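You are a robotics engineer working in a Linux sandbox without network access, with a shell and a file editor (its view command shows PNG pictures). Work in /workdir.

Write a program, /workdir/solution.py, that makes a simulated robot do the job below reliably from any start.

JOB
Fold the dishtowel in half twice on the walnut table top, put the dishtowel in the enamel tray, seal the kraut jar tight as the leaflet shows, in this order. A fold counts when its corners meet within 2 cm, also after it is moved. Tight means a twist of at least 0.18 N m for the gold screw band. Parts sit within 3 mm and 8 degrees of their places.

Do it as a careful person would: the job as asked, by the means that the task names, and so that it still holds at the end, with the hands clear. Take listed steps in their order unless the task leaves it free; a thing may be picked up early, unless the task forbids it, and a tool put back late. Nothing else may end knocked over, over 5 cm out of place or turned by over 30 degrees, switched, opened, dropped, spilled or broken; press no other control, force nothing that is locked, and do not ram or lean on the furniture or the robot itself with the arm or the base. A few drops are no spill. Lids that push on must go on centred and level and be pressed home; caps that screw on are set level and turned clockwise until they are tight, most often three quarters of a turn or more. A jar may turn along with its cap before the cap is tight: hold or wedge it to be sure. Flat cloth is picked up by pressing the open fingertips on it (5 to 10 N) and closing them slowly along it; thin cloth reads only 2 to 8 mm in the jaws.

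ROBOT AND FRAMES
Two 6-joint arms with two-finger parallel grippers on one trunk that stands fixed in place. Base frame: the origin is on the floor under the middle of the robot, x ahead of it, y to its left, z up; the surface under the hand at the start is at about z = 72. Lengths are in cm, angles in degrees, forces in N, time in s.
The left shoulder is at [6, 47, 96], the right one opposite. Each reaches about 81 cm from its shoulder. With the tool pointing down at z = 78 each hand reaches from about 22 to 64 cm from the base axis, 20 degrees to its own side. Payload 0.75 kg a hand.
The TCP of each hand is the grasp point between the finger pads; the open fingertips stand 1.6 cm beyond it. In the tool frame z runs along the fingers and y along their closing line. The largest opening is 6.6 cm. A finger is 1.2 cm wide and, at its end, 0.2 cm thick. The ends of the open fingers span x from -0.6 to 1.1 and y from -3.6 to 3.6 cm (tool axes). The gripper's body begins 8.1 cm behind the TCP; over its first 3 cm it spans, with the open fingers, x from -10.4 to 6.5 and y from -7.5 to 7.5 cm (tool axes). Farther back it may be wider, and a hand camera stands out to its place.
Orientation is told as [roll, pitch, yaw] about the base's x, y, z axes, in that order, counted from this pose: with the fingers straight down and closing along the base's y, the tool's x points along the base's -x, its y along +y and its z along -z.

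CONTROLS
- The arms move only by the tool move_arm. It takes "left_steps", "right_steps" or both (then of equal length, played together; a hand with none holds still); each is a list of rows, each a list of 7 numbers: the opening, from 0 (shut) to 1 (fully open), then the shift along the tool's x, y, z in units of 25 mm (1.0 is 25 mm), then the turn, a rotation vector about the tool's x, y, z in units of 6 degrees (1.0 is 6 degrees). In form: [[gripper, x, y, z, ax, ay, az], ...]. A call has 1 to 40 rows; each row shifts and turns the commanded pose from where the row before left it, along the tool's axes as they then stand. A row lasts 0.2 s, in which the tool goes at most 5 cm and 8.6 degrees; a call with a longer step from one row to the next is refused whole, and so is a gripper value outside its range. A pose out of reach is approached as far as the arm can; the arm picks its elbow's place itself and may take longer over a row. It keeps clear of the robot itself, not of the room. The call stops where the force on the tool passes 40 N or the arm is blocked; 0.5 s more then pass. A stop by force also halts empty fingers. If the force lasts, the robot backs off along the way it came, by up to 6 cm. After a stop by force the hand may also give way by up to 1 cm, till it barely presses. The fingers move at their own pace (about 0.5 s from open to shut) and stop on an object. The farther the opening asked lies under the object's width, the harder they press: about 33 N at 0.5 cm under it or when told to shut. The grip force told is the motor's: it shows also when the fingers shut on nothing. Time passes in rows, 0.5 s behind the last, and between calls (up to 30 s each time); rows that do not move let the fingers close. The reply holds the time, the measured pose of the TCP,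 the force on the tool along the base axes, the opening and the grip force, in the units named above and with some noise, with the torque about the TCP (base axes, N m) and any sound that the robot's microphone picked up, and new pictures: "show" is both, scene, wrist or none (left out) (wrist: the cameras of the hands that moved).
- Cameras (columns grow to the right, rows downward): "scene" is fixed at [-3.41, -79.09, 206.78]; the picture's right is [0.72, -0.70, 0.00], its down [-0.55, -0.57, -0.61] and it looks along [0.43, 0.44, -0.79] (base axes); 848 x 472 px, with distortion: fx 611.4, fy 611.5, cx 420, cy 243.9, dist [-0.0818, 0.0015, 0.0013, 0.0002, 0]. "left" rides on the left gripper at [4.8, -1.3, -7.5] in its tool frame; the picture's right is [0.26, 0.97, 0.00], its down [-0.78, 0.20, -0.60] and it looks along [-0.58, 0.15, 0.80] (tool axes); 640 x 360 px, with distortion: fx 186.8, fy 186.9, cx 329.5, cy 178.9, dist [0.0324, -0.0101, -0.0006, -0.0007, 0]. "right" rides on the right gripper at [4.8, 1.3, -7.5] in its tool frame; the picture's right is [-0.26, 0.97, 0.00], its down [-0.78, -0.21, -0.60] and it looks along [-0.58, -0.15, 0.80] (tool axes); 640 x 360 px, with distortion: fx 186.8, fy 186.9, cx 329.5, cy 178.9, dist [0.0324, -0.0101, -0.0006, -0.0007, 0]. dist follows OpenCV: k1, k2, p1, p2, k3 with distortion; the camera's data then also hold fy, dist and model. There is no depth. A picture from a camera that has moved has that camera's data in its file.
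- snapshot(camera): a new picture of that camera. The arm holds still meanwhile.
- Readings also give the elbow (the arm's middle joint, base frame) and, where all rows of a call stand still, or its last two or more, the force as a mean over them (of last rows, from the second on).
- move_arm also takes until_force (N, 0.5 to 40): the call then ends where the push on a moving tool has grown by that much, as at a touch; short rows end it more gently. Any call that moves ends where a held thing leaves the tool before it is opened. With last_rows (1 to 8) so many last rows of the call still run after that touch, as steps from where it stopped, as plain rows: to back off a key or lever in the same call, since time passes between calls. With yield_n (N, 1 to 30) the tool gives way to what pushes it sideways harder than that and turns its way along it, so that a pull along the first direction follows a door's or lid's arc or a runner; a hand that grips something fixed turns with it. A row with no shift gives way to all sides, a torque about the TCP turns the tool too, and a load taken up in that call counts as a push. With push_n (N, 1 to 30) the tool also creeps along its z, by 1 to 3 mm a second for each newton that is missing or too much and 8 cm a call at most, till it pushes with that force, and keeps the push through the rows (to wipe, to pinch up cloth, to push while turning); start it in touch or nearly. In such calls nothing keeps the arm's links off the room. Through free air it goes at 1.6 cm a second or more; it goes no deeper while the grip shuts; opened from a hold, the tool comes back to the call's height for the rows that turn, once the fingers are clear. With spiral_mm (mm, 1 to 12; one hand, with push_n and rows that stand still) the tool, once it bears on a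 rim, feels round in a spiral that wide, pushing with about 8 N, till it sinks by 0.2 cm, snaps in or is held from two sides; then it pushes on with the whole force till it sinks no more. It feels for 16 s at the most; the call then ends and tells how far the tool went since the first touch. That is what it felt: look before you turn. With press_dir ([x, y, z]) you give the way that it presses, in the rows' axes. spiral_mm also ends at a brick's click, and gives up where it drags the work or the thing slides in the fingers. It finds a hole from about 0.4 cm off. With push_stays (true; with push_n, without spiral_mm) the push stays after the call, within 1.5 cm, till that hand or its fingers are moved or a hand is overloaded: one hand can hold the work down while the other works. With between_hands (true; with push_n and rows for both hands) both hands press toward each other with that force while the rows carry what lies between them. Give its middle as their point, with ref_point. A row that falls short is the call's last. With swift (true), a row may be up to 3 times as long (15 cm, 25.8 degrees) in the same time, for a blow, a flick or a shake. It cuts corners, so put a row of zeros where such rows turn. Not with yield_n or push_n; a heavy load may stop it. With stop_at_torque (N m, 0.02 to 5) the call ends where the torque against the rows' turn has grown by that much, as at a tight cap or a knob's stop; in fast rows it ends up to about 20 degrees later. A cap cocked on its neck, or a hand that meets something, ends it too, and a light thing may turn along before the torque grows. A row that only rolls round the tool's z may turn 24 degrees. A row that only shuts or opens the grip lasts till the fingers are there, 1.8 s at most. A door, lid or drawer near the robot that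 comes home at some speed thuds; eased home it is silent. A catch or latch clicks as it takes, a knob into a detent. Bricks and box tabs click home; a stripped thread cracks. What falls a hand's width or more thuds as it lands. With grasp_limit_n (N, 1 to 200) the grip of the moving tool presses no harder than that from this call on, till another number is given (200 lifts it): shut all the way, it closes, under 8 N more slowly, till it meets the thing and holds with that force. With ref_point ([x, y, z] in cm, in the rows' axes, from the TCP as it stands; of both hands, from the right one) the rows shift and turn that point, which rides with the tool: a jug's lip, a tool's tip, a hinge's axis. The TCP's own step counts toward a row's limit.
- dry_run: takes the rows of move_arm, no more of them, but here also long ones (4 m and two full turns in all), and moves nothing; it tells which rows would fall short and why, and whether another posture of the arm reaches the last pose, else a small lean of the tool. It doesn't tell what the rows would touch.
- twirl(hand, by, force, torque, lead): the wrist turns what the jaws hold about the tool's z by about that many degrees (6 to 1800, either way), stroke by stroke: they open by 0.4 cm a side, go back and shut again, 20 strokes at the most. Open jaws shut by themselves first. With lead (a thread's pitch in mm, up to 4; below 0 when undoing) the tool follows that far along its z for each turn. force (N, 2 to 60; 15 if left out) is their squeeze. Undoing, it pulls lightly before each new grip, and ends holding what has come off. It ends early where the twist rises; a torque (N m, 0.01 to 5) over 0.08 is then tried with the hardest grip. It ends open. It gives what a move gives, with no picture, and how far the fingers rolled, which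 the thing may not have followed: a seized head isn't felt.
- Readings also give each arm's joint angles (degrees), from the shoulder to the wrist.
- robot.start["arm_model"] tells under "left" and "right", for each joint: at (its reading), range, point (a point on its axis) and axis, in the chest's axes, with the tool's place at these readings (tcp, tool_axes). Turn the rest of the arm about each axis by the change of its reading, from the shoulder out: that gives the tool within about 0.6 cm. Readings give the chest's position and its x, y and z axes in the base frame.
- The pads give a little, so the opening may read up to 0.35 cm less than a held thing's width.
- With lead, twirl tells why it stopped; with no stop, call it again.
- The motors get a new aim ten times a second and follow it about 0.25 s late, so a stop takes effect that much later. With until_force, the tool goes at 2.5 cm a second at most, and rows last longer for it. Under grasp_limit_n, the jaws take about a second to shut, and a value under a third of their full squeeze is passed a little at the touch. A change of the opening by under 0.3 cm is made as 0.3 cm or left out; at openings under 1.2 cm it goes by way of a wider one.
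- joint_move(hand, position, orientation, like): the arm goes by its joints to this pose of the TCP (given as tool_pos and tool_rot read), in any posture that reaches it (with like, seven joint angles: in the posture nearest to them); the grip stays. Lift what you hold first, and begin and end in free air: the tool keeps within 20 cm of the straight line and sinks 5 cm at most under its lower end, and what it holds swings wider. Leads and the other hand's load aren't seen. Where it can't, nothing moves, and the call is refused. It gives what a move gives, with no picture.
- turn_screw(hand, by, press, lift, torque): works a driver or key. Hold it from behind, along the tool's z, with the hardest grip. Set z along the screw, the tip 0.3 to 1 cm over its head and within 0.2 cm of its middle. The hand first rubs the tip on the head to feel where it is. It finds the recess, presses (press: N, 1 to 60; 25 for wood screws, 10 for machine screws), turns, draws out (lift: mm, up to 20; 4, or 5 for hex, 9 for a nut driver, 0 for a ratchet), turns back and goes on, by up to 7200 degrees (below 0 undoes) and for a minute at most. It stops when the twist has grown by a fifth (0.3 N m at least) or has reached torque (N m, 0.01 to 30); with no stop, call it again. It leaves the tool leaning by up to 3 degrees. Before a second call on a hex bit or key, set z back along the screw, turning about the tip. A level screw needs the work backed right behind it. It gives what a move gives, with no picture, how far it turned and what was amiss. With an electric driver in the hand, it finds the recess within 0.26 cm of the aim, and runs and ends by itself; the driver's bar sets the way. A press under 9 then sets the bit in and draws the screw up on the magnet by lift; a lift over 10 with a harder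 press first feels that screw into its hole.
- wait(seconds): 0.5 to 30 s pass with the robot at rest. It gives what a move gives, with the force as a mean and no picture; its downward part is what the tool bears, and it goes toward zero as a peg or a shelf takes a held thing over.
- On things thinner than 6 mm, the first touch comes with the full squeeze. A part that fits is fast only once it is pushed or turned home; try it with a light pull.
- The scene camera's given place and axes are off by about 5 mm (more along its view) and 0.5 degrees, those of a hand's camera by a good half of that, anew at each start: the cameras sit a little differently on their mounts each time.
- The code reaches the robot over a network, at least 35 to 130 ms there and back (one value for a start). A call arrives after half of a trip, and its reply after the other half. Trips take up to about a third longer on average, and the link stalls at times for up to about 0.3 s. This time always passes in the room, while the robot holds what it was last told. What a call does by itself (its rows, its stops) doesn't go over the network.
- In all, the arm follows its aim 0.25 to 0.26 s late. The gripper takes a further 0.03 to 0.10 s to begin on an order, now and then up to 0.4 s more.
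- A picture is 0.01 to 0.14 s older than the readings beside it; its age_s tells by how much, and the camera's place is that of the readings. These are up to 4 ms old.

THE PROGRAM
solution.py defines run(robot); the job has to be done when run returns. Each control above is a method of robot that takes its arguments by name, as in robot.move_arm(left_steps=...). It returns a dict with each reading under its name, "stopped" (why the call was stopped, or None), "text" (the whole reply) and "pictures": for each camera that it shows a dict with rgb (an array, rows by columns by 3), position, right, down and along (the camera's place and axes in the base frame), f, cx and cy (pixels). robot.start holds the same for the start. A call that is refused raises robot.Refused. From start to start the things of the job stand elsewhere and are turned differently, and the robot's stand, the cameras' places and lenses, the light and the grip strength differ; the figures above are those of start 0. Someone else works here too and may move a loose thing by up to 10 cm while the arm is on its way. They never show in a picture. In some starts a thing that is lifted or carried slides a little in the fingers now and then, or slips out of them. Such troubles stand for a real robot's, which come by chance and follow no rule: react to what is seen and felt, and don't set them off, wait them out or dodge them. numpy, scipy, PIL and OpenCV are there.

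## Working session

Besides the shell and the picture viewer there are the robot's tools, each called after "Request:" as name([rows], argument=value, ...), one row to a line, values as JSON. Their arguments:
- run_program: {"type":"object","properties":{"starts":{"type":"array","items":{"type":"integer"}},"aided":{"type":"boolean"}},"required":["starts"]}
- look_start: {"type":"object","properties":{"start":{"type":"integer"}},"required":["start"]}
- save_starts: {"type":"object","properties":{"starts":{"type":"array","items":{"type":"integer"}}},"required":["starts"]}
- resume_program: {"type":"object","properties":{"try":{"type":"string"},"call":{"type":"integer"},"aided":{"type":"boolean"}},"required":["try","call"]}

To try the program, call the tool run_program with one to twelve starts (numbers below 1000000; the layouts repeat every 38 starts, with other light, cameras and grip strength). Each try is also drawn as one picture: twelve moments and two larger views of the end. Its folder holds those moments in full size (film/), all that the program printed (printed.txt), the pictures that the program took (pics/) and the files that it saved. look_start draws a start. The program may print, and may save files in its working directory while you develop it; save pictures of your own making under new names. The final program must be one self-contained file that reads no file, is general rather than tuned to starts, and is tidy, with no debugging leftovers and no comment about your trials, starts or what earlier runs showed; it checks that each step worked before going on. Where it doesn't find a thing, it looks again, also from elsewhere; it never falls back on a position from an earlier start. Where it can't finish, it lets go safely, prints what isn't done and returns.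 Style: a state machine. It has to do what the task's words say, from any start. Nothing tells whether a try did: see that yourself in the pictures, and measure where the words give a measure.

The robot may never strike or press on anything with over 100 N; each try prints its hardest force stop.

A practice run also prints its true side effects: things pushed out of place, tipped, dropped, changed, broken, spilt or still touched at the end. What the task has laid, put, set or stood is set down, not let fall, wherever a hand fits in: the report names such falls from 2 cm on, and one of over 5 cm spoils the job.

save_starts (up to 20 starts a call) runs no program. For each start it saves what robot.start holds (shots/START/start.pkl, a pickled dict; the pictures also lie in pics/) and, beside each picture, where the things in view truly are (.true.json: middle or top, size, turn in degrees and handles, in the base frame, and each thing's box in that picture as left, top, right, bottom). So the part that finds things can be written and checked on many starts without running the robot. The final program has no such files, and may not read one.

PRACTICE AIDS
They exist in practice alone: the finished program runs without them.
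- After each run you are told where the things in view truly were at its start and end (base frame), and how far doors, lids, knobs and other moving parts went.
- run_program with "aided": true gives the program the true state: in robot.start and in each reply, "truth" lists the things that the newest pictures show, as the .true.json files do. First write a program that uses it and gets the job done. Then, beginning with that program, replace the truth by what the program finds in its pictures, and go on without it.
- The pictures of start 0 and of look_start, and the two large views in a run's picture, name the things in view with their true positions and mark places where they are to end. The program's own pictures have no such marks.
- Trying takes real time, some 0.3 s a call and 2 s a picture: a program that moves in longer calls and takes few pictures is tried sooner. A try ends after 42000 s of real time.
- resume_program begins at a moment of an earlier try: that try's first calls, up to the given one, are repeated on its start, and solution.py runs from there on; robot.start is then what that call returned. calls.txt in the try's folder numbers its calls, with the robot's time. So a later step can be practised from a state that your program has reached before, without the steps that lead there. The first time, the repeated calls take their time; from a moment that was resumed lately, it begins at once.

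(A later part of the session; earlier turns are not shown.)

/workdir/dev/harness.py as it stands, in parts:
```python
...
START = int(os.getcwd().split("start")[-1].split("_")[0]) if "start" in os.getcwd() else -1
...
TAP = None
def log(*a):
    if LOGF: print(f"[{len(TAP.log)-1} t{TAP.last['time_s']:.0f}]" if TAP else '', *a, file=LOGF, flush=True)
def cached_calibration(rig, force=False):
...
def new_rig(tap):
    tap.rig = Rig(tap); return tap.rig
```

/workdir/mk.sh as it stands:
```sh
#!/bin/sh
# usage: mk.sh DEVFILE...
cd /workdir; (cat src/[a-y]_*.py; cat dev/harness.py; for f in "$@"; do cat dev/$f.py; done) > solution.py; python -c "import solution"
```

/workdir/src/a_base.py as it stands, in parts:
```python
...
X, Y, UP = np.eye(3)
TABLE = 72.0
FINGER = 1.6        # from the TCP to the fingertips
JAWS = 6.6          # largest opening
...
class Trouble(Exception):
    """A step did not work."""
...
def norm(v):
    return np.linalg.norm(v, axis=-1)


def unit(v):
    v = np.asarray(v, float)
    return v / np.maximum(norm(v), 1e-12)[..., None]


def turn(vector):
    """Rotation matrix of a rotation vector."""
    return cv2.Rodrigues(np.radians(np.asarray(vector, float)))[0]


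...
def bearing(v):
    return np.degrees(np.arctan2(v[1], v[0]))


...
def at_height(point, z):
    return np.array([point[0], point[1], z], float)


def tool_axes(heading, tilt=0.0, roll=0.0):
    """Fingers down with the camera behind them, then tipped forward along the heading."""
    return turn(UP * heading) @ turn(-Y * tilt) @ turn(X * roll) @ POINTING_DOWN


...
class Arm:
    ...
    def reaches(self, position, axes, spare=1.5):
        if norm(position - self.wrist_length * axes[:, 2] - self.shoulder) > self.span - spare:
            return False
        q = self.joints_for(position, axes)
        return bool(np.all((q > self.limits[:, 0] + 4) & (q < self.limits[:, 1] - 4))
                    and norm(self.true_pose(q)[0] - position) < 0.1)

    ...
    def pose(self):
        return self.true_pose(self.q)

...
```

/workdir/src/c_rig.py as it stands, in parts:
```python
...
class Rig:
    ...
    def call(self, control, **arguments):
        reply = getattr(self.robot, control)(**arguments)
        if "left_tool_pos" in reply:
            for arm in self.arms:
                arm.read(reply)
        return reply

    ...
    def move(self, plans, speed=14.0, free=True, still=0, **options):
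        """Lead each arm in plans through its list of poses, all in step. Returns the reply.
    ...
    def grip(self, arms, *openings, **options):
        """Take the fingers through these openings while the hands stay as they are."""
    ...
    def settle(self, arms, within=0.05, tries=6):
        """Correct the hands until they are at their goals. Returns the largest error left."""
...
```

Request:
run_program(starts=[3,4,5,6,8,10,13,14], aided=true)

```text
start 3: the program ran to its end; ended at 67 s after 32 calls; force stops 0; side effects: none; picture: runs/018_start3/film.png
truly, at the start (base frame, cm): dishtowel middle [45.9, -0.1, 72.1], its own corners [[30.7, 20.8, 72.1], [30.7, -19.4, 72.1], [60.5, -20.4, 72.1], [60.4, 19.9, 72.1]], 100% lying open; walnut table top top [59.0, 2.0, 72.0], turned -90.0 degrees; enamel tray top [50.7, -34.0, 72.4], turned -96.0 degrees; kraut jar middle [51.0, 30.5, 77.7], turned 166.0 degrees; stoneware pickle weight middle [61.9, 26.5, 73.0], turned 3.0 degrees; orange jar gasket middle [57.7, 45.5, 74.4], turned -96.0 degrees; white airlock lid middle [37.8, 30.6, 73.0], turned 128.0 degrees; black rubber bung middle [65.6, 43.7, 72.9], turned 84.0 degrees; clear airlock chamber middle [51.9, 51.9, 74.5], turned 129.0 degrees; green airlock bell middle [69.7, 31.0, 73.5], turned -70.0 degrees; gold screw band middle [33.9, 46.8, 72.9], turned -153.0 degrees; red airlock cap middle [29.0, 31.0, 72.8], turned -39.0 degrees; airlock parts board middle [51.7, 46.2, 73.5], turned -96.0 degrees; enamel tray middle [50.7, -34.0, 73.2], turned -96.0 degrees
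truly, at the end (base frame, cm): dishtowel middle [32.6, 0.5, 72.2], its own corners [[37.7, 21.2, 72.9], [39.6, -17.9, 72.1], [39.2, -19.4, 72.3], [38.6, 19.8, 72.1]], 51% lying open; walnut table top top [59.0, 2.0, 72.0], turned -90.0 degrees; enamel tray top [50.7, -34.0, 72.4], turned -96.0 degrees; kraut jar middle [51.0, 30.5, 77.7], turned 166.0 degrees; stoneware pickle weight middle [61.9, 26.5, 73.0], turned 3.0 degrees; orange jar gasket middle [57.7, 45.5, 74.4], turned -96.0 degrees; white airlock lid middle [37.8, 30.6, 73.0], turned 128.0 degrees; black rubber bung middle [65.6, 43.7, 72.9], turned 84.0 degrees; clear airlock chamber middle [51.9, 51.9, 74.5], turned 129.0 degrees; green airlock bell middle [69.7, 31.0, 73.5], turned -70.0 degrees; gold screw band middle [33.9, 46.8, 72.9], turned -153.0 degrees; red airlock cap middle [29.0, 31.0, 72.8], turned -39.0 degrees; enamel tray middle [50.7, -34.0, 73.2], turned -96.0 degrees; airlock parts board middle [51.7, 46.2, 73.5], turned -96.0 degrees; kraut jar leaflet middle [77.6, 4.2, 85.3], turned -92.0 degrees

start 4: the program ran to its end; ended at 61 s after 29 calls; force stops 0; side effects: none; picture: runs/018_start4/film.png
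truly, at the start (base frame, cm): dishtowel middle [45.9, -0.1, 72.1], its own corners [[30.7, 20.8, 72.1], [30.7, -19.4, 72.1], [60.5, -20.4, 72.1], [60.4, 19.9, 72.1]], 100% lying open; walnut table top top [59.0, 2.0, 72.0], turned -90.0 degrees; enamel tray top [53.2, -38.2, 72.4], turned -89.0 degrees; kraut jar middle [56.6, 25.5, 77.7], turned -81.0 degrees; stoneware pickle weight middle [52.5, 33.8, 73.0], turned -3.0 degrees; orange jar gasket middle [54.8, 43.5, 74.4], turned -103.0 degrees; white airlock lid middle [45.5, 31.3, 73.0], turned -146.0 degrees; black rubber bung middle [62.1, 48.4, 72.9], turned -80.0 degrees; clear airlock chamber middle [25.9, 31.7, 74.5], turned 35.0 degrees; green airlock bell middle [66.7, 26.1, 73.5], turned 24.0 degrees; gold screw band middle [35.3, 25.6, 72.9], turned -27.0 degrees; red airlock cap middle [34.6, 40.8, 72.8], turned 49.0 degrees; airlock parts board middle [49.0, 44.8, 73.5], turned -103.0 degrees
truly, at the end (base frame, cm): dishtowel middle [34.9, -0.1, 72.2], its own corners [[41.1, 20.6, 72.2], [40.5, -18.7, 72.1], [41.7, -19.5, 72.3], [43.1, 18.4, 72.1]], 54% lying open; walnut table top top [59.0, 2.0, 72.0], turned -90.0 degrees; enamel tray top [53.2, -38.2, 72.4], turned -89.0 degrees; kraut jar middle [56.6, 25.5, 77.7], turned -81.0 degrees; stoneware pickle weight middle [52.5, 33.8, 73.0], turned -3.0 degrees; orange jar gasket middle [54.8, 43.5, 74.4], turned -103.0 degrees; white airlock lid middle [45.5, 31.3, 73.0], turned -146.0 degrees; black rubber bung middle [62.1, 48.4, 72.9], turned -80.0 degrees; clear airlock chamber middle [25.9, 31.7, 74.5], turned 35.0 degrees; green airlock bell middle [66.7, 26.1, 73.5], turned 24.0 degrees; gold screw band middle [35.3, 25.6, 72.9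], turned -27.0 degrees; red airlock cap middle [34.6, 40.8, 72.8], turned 49.0 degrees; enamel tray middle [53.2, -38.2, 73.2], turned -89.0 degrees; airlock parts board middle [49.0, 44.8, 73.5], turned -103.0 degrees; kraut jar leaflet middle [78.2, -3.0, 85.3], turned -98.0 degrees

start 5: the program ran to its end; ended at 65 s after 33 calls; force stops 3, the hardest at 48 N; side effects: none; picture: runs/018_start5/film.png
truly, at the start (base frame, cm): dishtowel middle [44.2, -0.2, 72.1], its own corners [[28.0, 20.0, 72.1], [29.8, -20.1, 72.1], [59.5, -19.8, 72.1], [57.7, 20.4, 72.1]], 100% lying open; walnut table top top [59.0, 2.0, 72.0], turned -90.0 degrees; kraut jar middle [52.9, 33.0, 77.7], turned -90.0 degrees; stoneware pickle weight middle [45.3, 54.7, 73.0], turned -55.0 degrees; orange jar gasket middle [56.5, 43.0, 74.4], turned -90.0 degrees; white airlock lid middle [66.5, 47.4, 73.0], turned -114.0 degrees; black rubber bung middle [51.9, 49.0, 72.9], turned -23.0 degrees; clear airlock chamber middle [37.5, 26.7, 74.5], turned 41.0 degrees; green airlock bell middle [72.1, 30.7, 73.5], turned 37.0 degrees; gold screw band middle [28.6, 36.0, 72.9], turned 167.0 degrees; red airlock cap middle [40.9, 24.5, 72.8], turned 122.0 degrees; airlock parts board middle [50.5, 43.0, 73.5], turned -90.0 degrees; kraut jar leaflet middle [75.6, -0.2, 85.3], turned -83.0 degrees
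truly, at the end (base frame, cm): dishtowel middle [35.0, 2.5, 72.3], its own corners [[40.5, 22.3, 72.3], [40.7, -15.8, 72.1], [43.9, -14.7, 72.3], [41.2, 21.5, 72.5]], 51% lying open; enamel tray top [56.0, -38.0, 72.4], turned -95.0 degrees; kraut jar middle [52.9, 33.0, 77.7], turned -90.0 degrees; stoneware pickle weight middle [45.3, 54.7, 73.0], turned -55.0 degrees; orange jar gasket middle [56.5, 43.0, 74.4], turned -90.0 degrees; white airlock lid middle [66.5, 47.4, 73.0], turned -114.0 degrees; black rubber bung middle [51.9, 49.0, 72.9], turned -23.0 degrees; clear airlock chamber middle [38.4, 32.0, 73.6], turned -10.0 degrees; green airlock bell middle [72.1, 30.7, 73.5], turned 37.0 degrees; gold screw band middle [28.6, 36.0, 72.9], turned 167.0 degrees; red airlock cap middle [40.9, 24.5, 72.8], turned 122.0 degrees; airlock parts board middle [50.5, 43.0, 73.5], turned -90.0 degrees; enamel tray middle [56.0, -38.0, 73.2], turned -95.0 degrees; kraut jar leaflet middle [75.6, -0.2, 85.3], turned -83.0 degrees

start 6: the program ran to its end; ended at 61 s after 33 calls; force stops 2, the hardest at 55 N; side effects: none; picture: runs/018_start6/film.png
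truly, at the start (base frame, cm): dishtowel middle [46.9, -5.9, 72.1], its own corners [[30.7, 14.3, 72.1], [32.5, -25.8, 72.1], [62.2, -25.6, 72.1], [60.4, 14.6, 72.1]], 100% lying open; walnut table top top [59.0, -3.0, 72.0], turned -90.0 degrees; enamel tray top [43.9, -43.5, 72.4], turned -79.0 degrees; kraut jar middle [60.3, 21.4, 77.7], turned -77.0 degrees; stoneware pickle weight middle [38.5, 21.3, 73.0], turned -180.0 degrees; orange jar gasket middle [56.0, 38.3, 74.4], turned -87.0 degrees; white airlock lid middle [49.0, 20.5, 73.0], turned -34.0 degrees; black rubber bung middle [44.9, 28.9, 72.9], turned 150.0 degrees; clear airlock chamber middle [33.4, 28.0, 74.5], turned -162.0 degrees; green airlock bell middle [51.1, 46.0, 73.5], turned 124.0 degrees; gold screw band middle [31.7, 35.8, 72.9], turned 151.0 degrees; red airlock cap middle [64.4, 34.2, 72.8], turned 137.0 degrees; airlock parts board middle [50.0, 38.0, 73.5], turned -87.0 degrees
truly, at the end (base frame, cm): dishtowel middle [36.0, -6.7, 72.2], its own corners [[40.7, 14.1, 72.1], [43.6, -24.7, 72.1], [43.5, -26.4, 72.3], [42.7, 12.9, 73.2]], 54% lying open; walnut table top top [59.0, -3.0, 72.0], turned -90.0 degrees; enamel tray top [43.9, -43.5, 72.4], turned -79.0 degrees; kraut jar middle [60.3, 21.4, 77.7], turned -77.0 degrees; stoneware pickle weight middle [38.5, 21.3, 73.0], turned -180.0 degrees; orange jar gasket middle [56.0, 38.3, 74.4], turned -87.0 degrees; white airlock lid middle [49.0, 20.5, 73.0], turned -34.0 degrees; black rubber bung middle [44.9, 28.9, 72.9], turned 150.0 degrees; clear airlock chamber middle [33.4, 28.0, 74.5], turned -162.0 degrees; green airlock bell middle [51.1, 46.0, 73.5], turned 124.0 degrees; gold screw band middle [31.7,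 35.8, 72.9], turned 151.0 degrees; red airlock cap middle [64.4, 34.2, 72.8], turned 137.0 degrees; enamel tray middle [43.9, -43.5, 73.2], turned -79.0 degrees; airlock parts board middle [50.0, 38.0, 73.5], turned -87.0 degrees; kraut jar leaflet middle [79.4, 10.6, 85.3], turned -89.0 degrees

start 8: the program ran to its end; ended at 60 s after 29 calls; force stops 1, the hardest at 50 N; side effects: none; picture: runs/018_start8/film.png
truly, at the start (base frame, cm): dishtowel middle [49.3, -11.0, 72.1], its own corners [[34.2, 10.0, 72.1], [34.0, -30.2, 72.1], [63.7, -31.4, 72.1], [63.9, 8.9, 72.1]], 100% lying open; walnut table top top [59.0, -8.0, 72.0], turned -90.0 degrees; enamel tray top [54.5, -47.2, 72.4], turned -83.0 degrees; kraut jar middle [61.6, 20.3, 77.7], turned -163.0 degrees; stoneware pickle weight middle [46.2, 12.3, 73.0], turned 179.0 degrees; orange jar gasket middle [55.8, 32.6, 74.4], turned -105.0 degrees; white airlock lid middle [42.7, 21.4, 73.0], turned 8.0 degrees; black rubber bung middle [63.4, 37.8, 72.9], turned -95.0 degrees; clear airlock chamber middle [50.7, 22.5, 74.5], turned -55.0 degrees; green airlock bell middle [37.1, 28.3, 73.5], turned 4.0 degrees; gold screw band middle [31.1, 16.8, 72.9], turned 168.0 degrees; red airlock cap middle [28.7, 33.8, 72.8], turned 116.0 degrees; airlock parts board middle [50.0, 34.1, 73.5], turned -105.0 degrees
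truly, at the end (base frame, cm): dishtowel middle [40.3, -9.8, 72.7], its own corners [[42.1, 11.0, 72.9], [48.8, -26.6, 72.1], [43.6, -30.4, 72.3], [43.3, 7.8, 72.1]], 42% lying open; enamel tray top [54.5, -47.2, 72.4], turned -83.0 degrees; kraut jar middle [61.6, 20.3, 77.7], turned -163.0 degrees; stoneware pickle weight middle [46.2, 12.3, 73.0], turned 179.0 degrees; orange jar gasket middle [55.8, 32.6, 74.4], turned -105.0 degrees; white airlock lid middle [42.7, 21.4, 73.0], turned 8.0 degrees; clear airlock chamber middle [50.7, 22.5, 74.5], turned -55.0 degrees; green airlock bell middle [37.1, 28.3, 73.5], turned 4.0 degrees; gold screw band middle [31.1, 16.8, 72.9], turned 168.0 degrees; red airlock cap middle [28.7, 33.8, 72.8], turned 116.0 degrees; enamel tray middle [54.5, -47.2, 73.2], turned -83.0 degrees; airlock parts board middle [50.0, 34.1, 73.5], turned -105.0 degrees; kraut jar leaflet middle [81.4, -7.8, 85.3], turned -87.0 degrees

start 10: the program ran to its end; ended at 65 s after 34 calls; force stops 9, the hardest at 58 N; side effects: none; picture: runs/018_start10/film.png
truly, at the start (base frame, cm): dishtowel middle [45.9, -10.1, 72.1], its own corners [[30.7, 10.8, 72.1], [30.7, -29.4, 72.1], [60.5, -30.4, 72.1], [60.4, 9.9, 72.1]], 100% lying open; walnut table top top [59.0, -8.0, 72.0], turned -90.0 degrees; enamel tray top [50.4, -49.0, 72.4], turned -66.0 degrees; kraut jar middle [44.1, 16.7, 77.7], turned -30.0 degrees; stoneware pickle weight middle [53.8, 22.5, 73.0], turned 139.0 degrees; orange jar gasket middle [59.9, 33.3, 74.4], turned -89.0 degrees; white airlock lid middle [26.7, 32.0, 73.0], turned 91.0 degrees; black rubber bung middle [58.6, 40.2, 72.9], turned 90.0 degrees; clear airlock chamber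 middle [39.6, 26.2, 74.5], turned -128.0 degrees; green airlock bell middle [62.0, 44.8, 73.5], turned 84.0 degrees; gold screw band middle [31.3, 17.8, 72.9], turned 173.0 degrees; red airlock cap middle [35.8, 36.4, 72.8], turned -174.0 degrees; airlock parts board middle [53.9, 33.2, 73.5], turned -89.0 degrees
truly, at the end (base frame, cm): dishtowel middle [35.8, -12.5, 72.3], its own corners [[41.6, 8.4, 72.1], [41.8, -29.0, 72.2], [43.2, -31.3, 72.4], [42.5, 6.8, 72.3]], 52% lying open; walnut table top top [59.0, -8.0, 72.0], turned -90.0 degrees; kraut jar middle [45.5, 17.6, 77.7], turned -40.0 degrees; stoneware pickle weight middle [53.8, 22.5, 73.0], turned 139.0 degrees; orange jar gasket middle [59.9, 33.3, 74.4], turned -89.0 degrees; white airlock lid middle [26.7, 32.0, 73.0], turned 91.0 degrees; black rubber bung middle [58.6, 40.2, 72.9], turned 90.0 degrees; clear airlock chamber middle [39.6, 26.2, 74.5], turned -128.0 degrees; green airlock bell middle [62.0, 44.8, 73.5], turned 84.0 degrees; gold screw band middle [31.3, 17.8, 72.9], turned 173.0 degrees; red airlock cap middle [35.8, 36.4, 72.8], turned -174.0 degrees; enamel tray middle [50.4, -49.0, 73.2], turned -66.0 degrees; airlock parts board middle [53.9, 33.2, 73.5], turned -89.0 degrees; kraut jar leaflet middle [81.3, -2.4, 85.3], turned -92.0 degrees

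start 13: the program ran to its end; ended at 59 s after 28 calls; force stops 1, the hardest at 40 N; side effects: none; picture: runs/018_start13/film.png
truly, at the start (base frame, cm): dishtowel middle [41.0, -5.1, 72.1], its own corners [[25.7, 15.8, 72.1], [25.8, -24.4, 72.1], [55.5, -25.4, 72.1], [55.4, 14.9, 72.1]], 100% lying open; walnut table top top [54.0, -3.0, 72.0], turned -90.0 degrees; kraut jar middle [50.3, 21.0, 77.7], turned -96.0 degrees; stoneware pickle weight middle [53.9, 29.7, 73.0], turned -98.0 degrees; orange jar gasket middle [62.3, 44.4, 74.4], turned -69.0 degrees; white airlock lid middle [38.5, 21.5, 73.0], turned -90.0 degrees; black rubber bung middle [42.5, 16.4, 72.9], turned 11.0 degrees; clear airlock chamber middle [36.3, 45.3, 74.5], turned -61.0 degrees; green airlock bell middle [23.6, 38.3, 73.5], turned -63.0 degrees; gold screw band middle [28.8, 21.1, 72.9], turned -162.0 degrees; red airlock cap middle [37.4, 34.6, 72.8], turned -117.0 degrees; airlock parts board middle [56.7, 42.3, 73.5], turned -69.0 degrees
truly, at the end (base frame, cm): dishtowel middle [35.0, -4.8, 72.2], its own corners [[40.8, 16.1, 72.1], [39.9, -23.6, 72.1], [41.7, -24.4, 72.1], [41.4, 13.7, 72.1]], 55% lying open; walnut table top top [54.0, -3.0, 72.0], turned -90.0 degrees; kraut jar middle [50.9, 21.0, 77.7], turned -97.0 degrees; stoneware pickle weight middle [53.9, 29.7, 73.0], turned -98.0 degrees; orange jar gasket middle [62.3, 44.4, 74.4], turned -69.0 degrees; white airlock lid middle [38.5, 21.5, 73.0], turned -90.0 degrees; black rubber bung middle [43.2, 22.7, 72.9], turned -94.0 degrees; clear airlock chamber middle [36.3, 45.3, 74.5], turned -61.0 degrees; green airlock bell middle [23.6, 38.3, 73.5], turned -63.0 degrees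; gold screw band middle [28.8, 21.1, 72.9], turned -162.0 degrees; red airlock cap middle [37.4, 34.6, 72.8], turned -117.0 degrees; enamel tray middle [46.4, -44.2, 73.2], turned -101.0 degrees; airlock parts board middle [56.7, 42.3, 73.5], turned -69.0 degrees; kraut jar leaflet middle [77.3, 7.0, 85.3], turned -89.0 degrees

start 14: the program ran to its end; ended at 23 s after 7 calls; force stops 0; side effects: kraut towel is still touched; picture: runs/018_start14/film.png
truly, at the start (base frame, cm): dishtowel middle [47.4, -1.5, 72.1], its own corners [[32.1, 19.4, 72.1], [32.1, -20.8, 72.1], [61.8, -21.8, 72.1], [61.8, 18.4, 72.1]], 100% lying open; walnut table top top [59.0, 2.0, 72.0], turned -90.0 degrees; enamel tray top [54.0, -38.2, 72.4], turned -117.0 degrees; kraut jar middle [50.1, 29.1, 77.7], turned -71.0 degrees; stoneware pickle weight middle [67.7, 33.8, 73.0], turned -110.0 degrees; orange jar gasket middle [56.5, 43.0, 74.4], turned -90.0 degrees; white airlock lid middle [60.8, 32.5, 73.0], turned 98.0 degrees; black rubber bung middle [62.9, 40.4, 72.9], turned -159.0 degrees; clear airlock chamber middle [26.3, 29.6, 74.5], turned 118.0 degrees; green airlock bell middle [36.7, 33.7, 73.5], turned 156.0 degrees; gold screw band middle [55.5, 55.7, 72.9], turned -122.0 degrees; red airlock cap middle [37.7, 24.5, 72.8], turned -49.0 degrees; airlock parts board middle [50.5, 43.0, 73.5], turned -90.0 degrees
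truly, at the end (base frame, cm): dishtowel middle [47.5, -1.3, 72.6], its own corners [[35.6, 20.1, 72.1], [33.9, -20.2, 72.1], [59.9, -21.5, 72.1], [58.8, 18.7, 72.1]], 88% lying open; walnut table top top [59.0, 2.0, 72.0], turned -90.0 degrees; enamel tray top [54.0, -38.2, 72.4], turned -117.0 degrees; kraut jar middle [50.1, 29.1, 77.7], turned -71.0 degrees; stoneware pickle weight middle [67.7, 33.8, 73.0], turned -110.0 degrees; orange jar gasket middle [56.5, 43.0, 74.4], turned -90.0 degrees; white airlock lid middle [60.8, 32.5, 73.0], turned 98.0 degrees; black rubber bung middle [62.9, 40.4, 72.9], turned -159.0 degrees; clear airlock chamber middle [26.3, 29.6, 74.5], turned 118.0 degrees; green airlock bell middle [36.7, 33.7, 73.5], turned 156.0 degrees; gold screw band middle [55.5, 55.7, 72.9], turned -122.0 degrees; red airlock cap middle [37.7, 24.5, 72.8], turned -49.0 degrees; enamel tray middle [54.0, -38.2, 73.2], turned -117.0 degrees; airlock parts board middle [50.5, 43.0, 73.5], turned -90.0 degrees; kraut jar leaflet middle [79.4, 4.9, 85.3], turned -91.0 degrees
```

```bash
cd /workdir && cat > dev/lg.sh <<'E'
#!/bin/sh
r=$1; from=$2; shift; shift
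for s in "$@"; do echo == $s; sed -n "/$from/,\$p" /workdir/runs/${r}_start$s/log.txt | grep -v -e press -e laid | sed -e 's/, /,/g' -e 's/ l\[[^]]*\]//' -e 's/ r\[[^]]*\]//' -e 's/ Fz[-0-9]*//g' -e 's/^\[\([0-9]*\) t[0-9]*\]/\1/' -e 's/\],\[/ ; /g' -e 's/,72\.[12]//g'| cut -c1-170; done
E
chmod +x dev/lg.sh; dev/lg.sh 018 end1 3 4 5 6 10 13 14 8
```

```text
== 3
13 end1 w6.59 w6.59 | [[41.4,21.2 ; 41.9,-18.8 ; 42.1,-20.1 ; 41.6,20.0]] 73.8
13 [40.  41.3  1.3  1.2 38.8 40.1]
13 test x 3 0.3
18    STOP stopped in row 8 (right hand): the held thing left the tool; the commanded pose is now the measured one
20    STOP stopped in row 5 (left hand): the held thing left the tool; the commanded pose is now the measured one
20 plough w0.0 w0.18 | [[39.7,21.1 ; 40.2,-18.6 ; 39.1,-19.9,75.6 ; 40.0,19.7,72.3]] 75.7
23 after w6.59 w6.58 | [[39.6,21.1 ; 40.2,-18.7 ; 40.3,-20.1 ; 40.0,19.7,72.3]] 73.9
23 test x 4.5 0.3
29 plough w0.42 w0.45 | [[36.1,20.0,78.7 ; 35.8,-17.6,77.1 ; 36.1,-19.4,77.4 ; 35.9,19.2,77.6]] 79.2
32 after w6.59 w6.59 | [[37.7,21.2,72.9 ; 39.6,-17.9 ; 39.2,-19.4,72.3 ; 38.6,19.8]] 73.9
== 4
13 end1 w6.55 w6.59 | [[41.4,21.1 ; 41.8,-19.0 ; 42.2,-20.2 ; 41.7,19.9]] 73.8
13 [40.1 41.3  1.3  1.2 38.9 40.1]
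13 test x 2 0.3
18 plough w0.11 w0.17 | [[40.6,21.0 ; 41.5,-18.7 ; 40.2,-20.0,76.9 ; 39.6,19.6,77.1]] 77.3
21 after w6.59 w6.57 | [[40.5,21.0 ; 42.5,-18.5 ; 42.1,-20.0 ; 41.2,19.5,72.3]] 73.8
21 test x 3 0.3
26 plough w0.19 w0.21 | [[38.9,21.1 ; 39.4,-18.3,76.8 ; 39.9,-19.3,78.3 ; 38.6,17.8,77.6]] 79.1
29 after w6.59 w6.55 | [[41.1,20.6 ; 40.5,-18.7 ; 41.7,-19.5,72.3 ; 43.1,18.4]] 73.9
== 5
12 end1 w6.6 w6.6 | [[39.6,21.2 ; 40.8,-18.8 ; 43.6,-20.6 ; 40.8,19.1]] 74.2
12 [40.  42.   3.3  2.4 37.9 39.8]
12 test y 3 0.3
17    STOP stopped in row 11 (left hand): the force on the tool passed its limit at 47 N (the readings are from after the stop); the commanded pose is now the me
18    STOP stopped in row 4 (right hand): the force on the tool passed its limit at 46 N (the readings are from after the stop); the commanded pose is now the me
20 plough w0.0 w0.0 | [[39.4,21.0 ; 40.8,-17.4 ; 43.6,-19.2 ; 40.4,19.9,72.3]] 74.3
23 after w6.6 w6.6 | [[39.4,22.6 ; 41.0,-17.0 ; 44.3,-16.6 ; 40.6,21.2]] 74.4
23 test y 4.5 0.3
28    STOP stopped in row 3 (right hand): the force on the tool passed its limit at 48 N (the readings are from after the stop); the commanded pose is now the me
30 plough w0.22 w0.28 | [[40.6,19.1,78.4 ; 40.9,-15.5 ; 43.2,-12.4,77.0 ; 41.0,19.1,78.6]] 78.6
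33 after w6.6 w6.58 | [[40.5,22.3,72.3 ; 40.7,-15.8 ; 43.9,-14.7,72.3 ; 41.2,21.5,72.5]] 74.4
== 6
13 end1 w6.6 w6.58 | [[40.0,14.9 ; 43.5,-25.0 ; 43.9,-26.3 ; 42.0,13.6]] 74.0
13 [40.1 41.4  1.4  2.4 38.6 39.9]
13 test y 2 0.3
18    STOP stopped in row 9 (right hand): the force on the tool passed its limit at 55 N (the readings are from after the stop); the commanded pose is now the me
20 plough w0.0 w0.12 | [[40.3,14.0 ; 43.6,-25.1 ; 42.9,-23.5,78.0 ; 42.3,12.9]] 78.0
23 after w6.6 w6.6 | [[40.3,14.0 ; 43.5,-25.1 ; 43.5,-26.5,72.8 ; 42.3,12.9]] 74.1
23 test y 3 0.3
28    STOP stopped in row 9 (right hand): the force on the tool passed its limit at 48 N (the readings are from after the stop); the commanded pose is now the me
30 plough w0.17 w0.17 | [[40.5,13.7 ; 43.6,-24.7 ; 42.9,-23.3,78.4 ; 42.1,11.7,78.7]] 79.0
33 after w6.58 w6.58 | [[40.7,14.1 ; 43.6,-24.7 ; 43.5,-26.4,72.3 ; 42.7,12.9,73.2]] 74.1
== 10
13 end1 w6.59 w6.59 | [[41.5,11.0 ; 41.4,-29.2 ; 42.0,-30.2,72.3 ; 42.3,9.5]] 73.8
13 [40.2 41.2  1.2  1.7 38.7 39.7]
13 test d 3 0.3
15    STOP stopped in row 3 (left hand): the force on the tool passed its limit at 40 N (the readings are from after the stop); the commanded pose is now the mea
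17    STOP stopped in row 4 (left hand): the force on the tool passed its limit at 58 N (the readings are from after the stop); the commanded pose is now the mea
18    STOP stopped in row 5 (left hand): the force on the tool passed its limit at 49 N (the readings are from after the stop); the commanded pose is now the mea
19    STOP stopped in row 6 (left hand): the force on the tool passed its limit at 40 N (the readings are from after the stop); the commanded pose is now the mea
20    STOP stopped in row 6 (left hand): the force on the tool passed its limit at 47 N (the readings are from after the stop); the commanded pose is now the mea
20 plough w0.0 w0.18 | [[41.4,9.6 ; 41.5,-29.6 ; 41.1,-27.5,73.9 ; 42.2,8.4]] 73.9
21    STOP stopped in row 6 (left hand): the force on the tool passed its limit at 40 N (the readings are from after the stop); the commanded pose is now the mea
23 after w6.59 w6.59 | [[41.4,9.6 ; 42.7,-30.5 ; 42.9,-30.5,72.4 ; 42.2,8.4]] 73.8
23 test d 5 0.3
28    STOP stopped in row 8 (left hand): the force on the tool passed its limit at 54 N (the readings are from after the stop); the commanded pose is now the mea
29    STOP stopped in row 5 (left hand): the force on the tool passed its limit at 55 N (the readings are from after the stop); the commanded pose is now the mea
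30    STOP stopped in row 5 (left hand): the force on the tool passed its limit at 50 N (the readings are from after the stop); the commanded pose is now the mea
31 plough w0.0 w0.3 | [[41.6,8.4 ; 39.3,-26.8,77.5 ; 40.6,-26.8,80.7 ; 42.5,6.8,72.3]] 80.7
34 after w6.59 w6.59 | [[41.6,8.4 ; 41.8,-29.0 ; 43.2,-31.3,72.4 ; 42.5,6.8,72.3]] 73.9
== 13
12 end1 w6.57 w6.59 | [[40.6,15.9 ; 40.6,-24.0 ; 41.1,-25.3,72.3 ; 41.0,14.8]] 73.8
12 [39.9 41.2  1.4  1.2 38.8 40.1]
12 test d 4 0.3
15    STOP stopped in row 5 (left hand): the force on the tool passed its limit at 40 N (the readings are from after the stop); the commanded pose is now the mea
17 plough w0.15 w0.21 | [[39.3,14.8 ; 40.2,-23.8 ; 37.9,-21.7,77.6 ; 39.6,13.1,78.3]] 78.3
20 after w6.59 w6.59 | [[40.1,15.1 ; 40.2,-23.8 ; 41.0,-24.9 ; 41.1,14.4]] 73.9
20 test d 2.5 0.3
25 plough w0.13 w0.21 | [[39.8,15.0 ; 40.3,-23.8 ; 38.8,-22.5,77.1 ; 39.5,11.9,76.9]] 78.5
28 after w6.59 w6.59 | [[40.8,16.1 ; 39.9,-23.6 ; 41.7,-24.4 ; 41.4,13.7]] 74.0
== 14
== 8
12 end1 w6.6 w6.6 | [[42.1,10.6 ; 44.6,-29.0 ; 44.6,-30.5 ; 45.7,8.5]] 75.5
12 [39.7 41.2  1.5  4.2 37.5 39. ]
12 test f 18 0
18 lift w0.36 w0.24 | [[41.3,10.0,78.3 ; 46.8,-27.7 ; 39.1,-31.1,75.8 ; 41.5,8.1,76.4]] 80.1
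21 after w6.6 w6.6 | [[41.2,10.1,72.3 ; 46.8,-27.7 ; 39.1,-30.5 ; 44.7,8.0]] 75.0
21 test f 28 0
25    STOP stopped in row 1 (right hand): the force on the tool passed its limit at 50 N (the readings are from after the stop); the commanded pose is now the me
26 lift w0.32 w0.95 | [[40.6,10.3,78.9 ; 48.9,-26.9 ; 42.2,-30.8,76.9 ; 41.0,7.8,76.6]] 81.0
29 after w6.56 w6.56 | [[42.1,11.0,72.9 ; 48.8,-26.6 ; 43.6,-30.4,72.3 ; 43.3,7.8]] 75.8
```

```bash
cd /workdir
cat > dev/cl.py <<'E'
import itertools
def corners(): return np.array(TAP.T['dishtowel']['own_corners'])
def cl(tag,rig,arms=None): log(tag,' '.join(f"{a.name[0]}{a.pose[0].round(1).tolist()} w{a.width} Fz{a.force[2]:.0f}" for a in arms or rig.arms),'|',corners().tolist(),TAP.T['dishtowel']['top_z'])
def tip_pose(tip,axes):
    low=max(-0.6*-axes[2,0],1.1*-axes[2,0])
    return tip+UP*low-FINGER*axes[:,2],axes
def body_clear(pose):
    pts=np.array([[6.5,1.5,-6],[6.5,-1.5,-6],[6.5,1.5,-9],[6.5,-1.5,-9]]+[[x,y,z] for x in(-2.6,2.6) for y in(-7.5,7.5) for z in(-8.1,-11)]+[[3,0,-20],[-3,0,-20]])@pose[1].T+pose[0]
    return np.all((pts[:,0]>18.5)|(pts[:,2]>85))
def can(a,pose): return body_clear(pose) and a.reaches(*pose)
def pinch(rig,jobs,w0=6.,F=9,base=.2,n=4,show='both',lift=3.,hover=6,tries=2):
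    """jobs: arm -> (point, axes)"""
    way=lambda a,lift=0.,push=0.,w=None:(*tip_pose(at_height(jobs[a][0],TABLE+base+lift),jobs[a][1]),w,-UP*push)
    rig.move({a:[way(a,max(hover,min(a.goal[0][2]-TABLE-2,12)),0,w0),way(a,min(hover,3.))] for a in jobs},still=1)
    rig.settle(list(jobs),.2,2); todo=list(jobs)
    for k in range(tries):
        rig.move({a:[way(a),way(a,0,F+5*k)] for a in todo},speed=5,free=False,still=1); cl('press',rig,jobs)
        rig.grip(todo,*np.linspace(w0,0,n+1)[1:],0)
        if rig.stopped: rig.grip(todo,0,0)
        rig.move({a:[way(a),way(a,1.2)] for a in todo},speed=6,free=False,still=1)
        todo=[a for a in jobs if a.width<.1]
        if not todo: break
        log('missed',[a.name for a in todo]); rig.grip(todo,w0)
    rig.move({a:[way(a,lift)] for a in jobs},speed=6,free=False,show=show); cl('lift',rig,jobs)
    return not todo
def release(rig,arms,w=3.,up=14,d=np.zeros(3)):
    rig.grip(arms,w/2,w)
    rig.move({a:[(a.goal[0]+UP*1.5+d*1.5,a.goal[1]),(a.goal[0]+UP*4+d*2,a.goal[1]),(a.goal[0]+UP*up+d*2,a.goal[1],JAWS)] for a in arms},speed=10,show='both')
def spread():
    C=corners(); return np.round([norm((C[i]-C[j])[:2]) for i in range(4) for j in range(i)],1)
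def lay_path(p,d,h,last=.8): return [at_height(p+d*x,TABLE+z) for x,z in [(-h-7,h+1.2),(-h-1,h-1.8),(-h+3,h-4.5),(-2,3),(0,last)]]
def frame():
    C=corners(); C=C[np.argsort(-C[:,1])]; l=C[:2][np.argsort(C[:2,0])]; r=C[2:][np.argsort(C[2:,0])]
    v=unit((l-r).mean(0)*[1,1,0]); return l,r,np.cross(v,UP),v
def lay_poses(grips,end,dphi,d,h,roll,last):
    Rz=turn(UP*dphi); r=np.cross(UP,d)*np.sign(d[0])
    rolls=np.array([1,1,.8,.2,0] if d[0]<0 else [0,0,.2,.9,1])*roll
    return {a:[tip_pose(p+Rz@o,turn(-r*t)@Rz@A) for p,t in zip(lay_path(end,d,h,last),rolls)] for a,(o,A) in grips.items()}
def hang_and_lay(rig,grips,mid,plan,dphi,d,end,h,show='scene'):
    up=at_height(mid,TABLE+h+2); top=lay_path(end,d,h)[0]+UP*.8
    rig.move({a:[tip_pose(up-UP*3+o,B)] for a,(o,B) in grips.items()},speed=10,free=False)
    rig.move({a:[tip_pose(up+(top-up)*t*t+turn(UP*dphi*t)@o,turn(UP*dphi*t)@B) for t in(.1,.25,.4,.55,.7)[:1+int(abs(dphi)/20)]]+[(plan[a][0][0]+UP*.8,plan[a][0][1])] for a,(o,B) in grips.items()},speed=10,still=3,show='both',free=False); cl('high',rig)
    rig.move({a:plan[a][:3] for a in grips},speed=8,show=show,free=False); cl('mid',rig)
    rig.move({a:plan[a][3:] for a in grips},speed=8,show=show,free=False); cl('laid',rig)
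def fold1(rig,w0=6.,F=10,inset=5,taut=.4):
    L,R=rig.arms; l,r,u,v=frame(); hd=bearing(u); H={L:hd-90,R:hd+90}
    M={L:l.mean(0)-v*inset,R:r.mean(0)+v*inset}; h=15.9-w0/2; c=(M[L]+M[R])/2
    dphi=(-12 if c[1]<-7 else 0)-hd; d=-turn(UP*dphi)@u; end=np.array([max(29.5,c[0]-16.5),c[1]-(1.5 if c[1]<-7 else 0),0])
    grips={}
    for a in M:
        o=(M[a]-c)*[1,1,0]; o+=unit(o)*taut
        for t,roll in sorted(itertools.product(range(0,50,5),(15,)),key=sum):
            A=tool_axes(H[a],t)
            if can(a,tip_pose(M[a],A)) and can(a,tip_pose(M[a]+UP*(h+2),A)) and all(can(a,w) for w in lay_poses({a:(o,A)},end,dphi,d,h,roll,.8)[a]): break
        else: raise Trouble('no reach')
        log('lean',a.name,t); grips[a]=o,A
    if not pinch(rig,{a:(M[a],grips[a][1]) for a in M},w0,F,show='scene'): return
    hang_and_lay(rig,grips,c,lay_poses(grips,end,dphi,d,h,15,.8),dphi,d,end,h)
    release(rig,rig.arms); cl('end1',rig); log(spread())
    return end
def carry_plan(grips,u,h,turns,want):
    opts=[]
    for dphi,sg,ex,ey,roll in itertools.product(turns,(1,-1),np.arange(28,52,2.),np.arange(-24,16,2.),(0,15,30)):
        r=turn(UP*dphi)@u; d=np.cross(UP,r)*sg; end=np.array([ex,ey,0])
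        box=np.array([end+d*a+r*b for a in(2,-h-4) for b in(-7.5,7.5)])
        if box[:,0].min()<want[0]-19 or box[:,1].min()<want[1]-20 or box[:,1].max()>want[1]+19: continue
        opts.append((abs(d[1])*2+roll/15+norm((box.mean(0)-want+[6,6,0])[:2])/10+2*(d[0]>0),dphi,d,end,roll))
    for cost,dphi,d,end,roll in sorted(opts,key=lambda o:o[0]):
        plan=lay_poses(grips,end,dphi,d,h,roll,1.2)
        if all(can(a,plan[a][i]) for i in(0,-1,2) for a in plan):
            log('carry',dphi,d,end,roll); return plan,dphi,d,end
    raise Trouble('no carry plan')
E
cat > dev/x6.py <<'E'
def fold2(rig,kind,F=13,w0=6.3,w1=5.5):
    L,R=rig.arms; l,r,u,v=frame(); c=(l+r).mean(0)/2; crease=c-u*14.3; hd=bearing(u)
    far,near=(L,R) if c[1]>-2 and L.reaches(*tip_pose(crease+u*13,tool_axes(hd))) else (R,L); side=1 if far is L else -1
    P={near:crease+u*2.3,far:crease+u*13}; A={near:tool_axes(hd,28),far:tool_axes(hd,0)}
    log('fold2',kind,far.name,P[near],P[far],[can(a,tip_pose(P[a],A[a])) for a in P])
    at=lambda a,z,w=None,y=0,push=0:(*tip_pose(at_height(P[a]+v*y,TABLE+z),A[a]),w,-UP*push)
    rig.move({a:[at(a,12,w0,14 if a is L else -14),at(a,8,w0)] for a in P},show='both')
    if kind=='G3':
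        rig.move({a:[at(a,3.5)] for a in P})
        if not pinch(rig,{near:(P[near],A[near])},w0,F,base=.4,lift=4,hover=3): return
    elif not pinch(rig,{a:(P[a],A[a]) for a in P},w0,F,base=.4,lift=3): return
    again=[far] if kind=='G1' else [far,near]
    rig.move({a:[at(a,1.3)] for a in ([near] if kind=='G3' else P)},speed=5,free=False)
    rig.grip(again,3,w1,show='both'); cl('opened',rig)
    rig.move({a:[at(a,.4),at(a,.4,push=2)] for a in again},speed=4,free=False,show='both'); rig.grip(again,3.5,1.5,0,0)
    if rig.stopped: rig.grip(again,0,0)
    rig.move({a:[at(a,3)] for a in P},speed=5,free=False,show='both'); cl('regrip',rig)
    h=17.5; mid=(P[near]+P[far])/2; dz=1. if kind=='G1' else 0
    grips={a:((P[a]-mid)*1.05+UP*(dz/2 if a is near else -dz/2),A[a]) for a in P}
    plan,dphi,d,end=carry_plan(grips,u,h,[side*t for t in(90,75,60,45)],np.array(TAP.T0))
    hang_and_lay(rig,grips,mid,plan,dphi,d,end,h)
    release(rig,rig.arms,w=3.5,d=d*(d[0]>0)); cl('end2',rig); log(spread())
    return d,end
def experiment(tap):
    rig=new_rig(tap); cached_calibration(rig); L,R=rig.arms; rig.call('snapshot',camera='scene'); tap.T0=corners().mean(0)
    kind={3:'G1',13:'G1',5:'G1',4:'G2',6:'G2',10:'G2',8:'G3',14:'G3'}[START]
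    if fold1(rig) is None: return
    fold2(rig,kind)
    rig.move({L:[(np.array([30,40,100.]),tool_axes(-45))],R:[(np.array([30,-20,95.]),tool_axes(45,10))]},show='both')
E
./mk.sh cl x6
```

```text
(no output)
```

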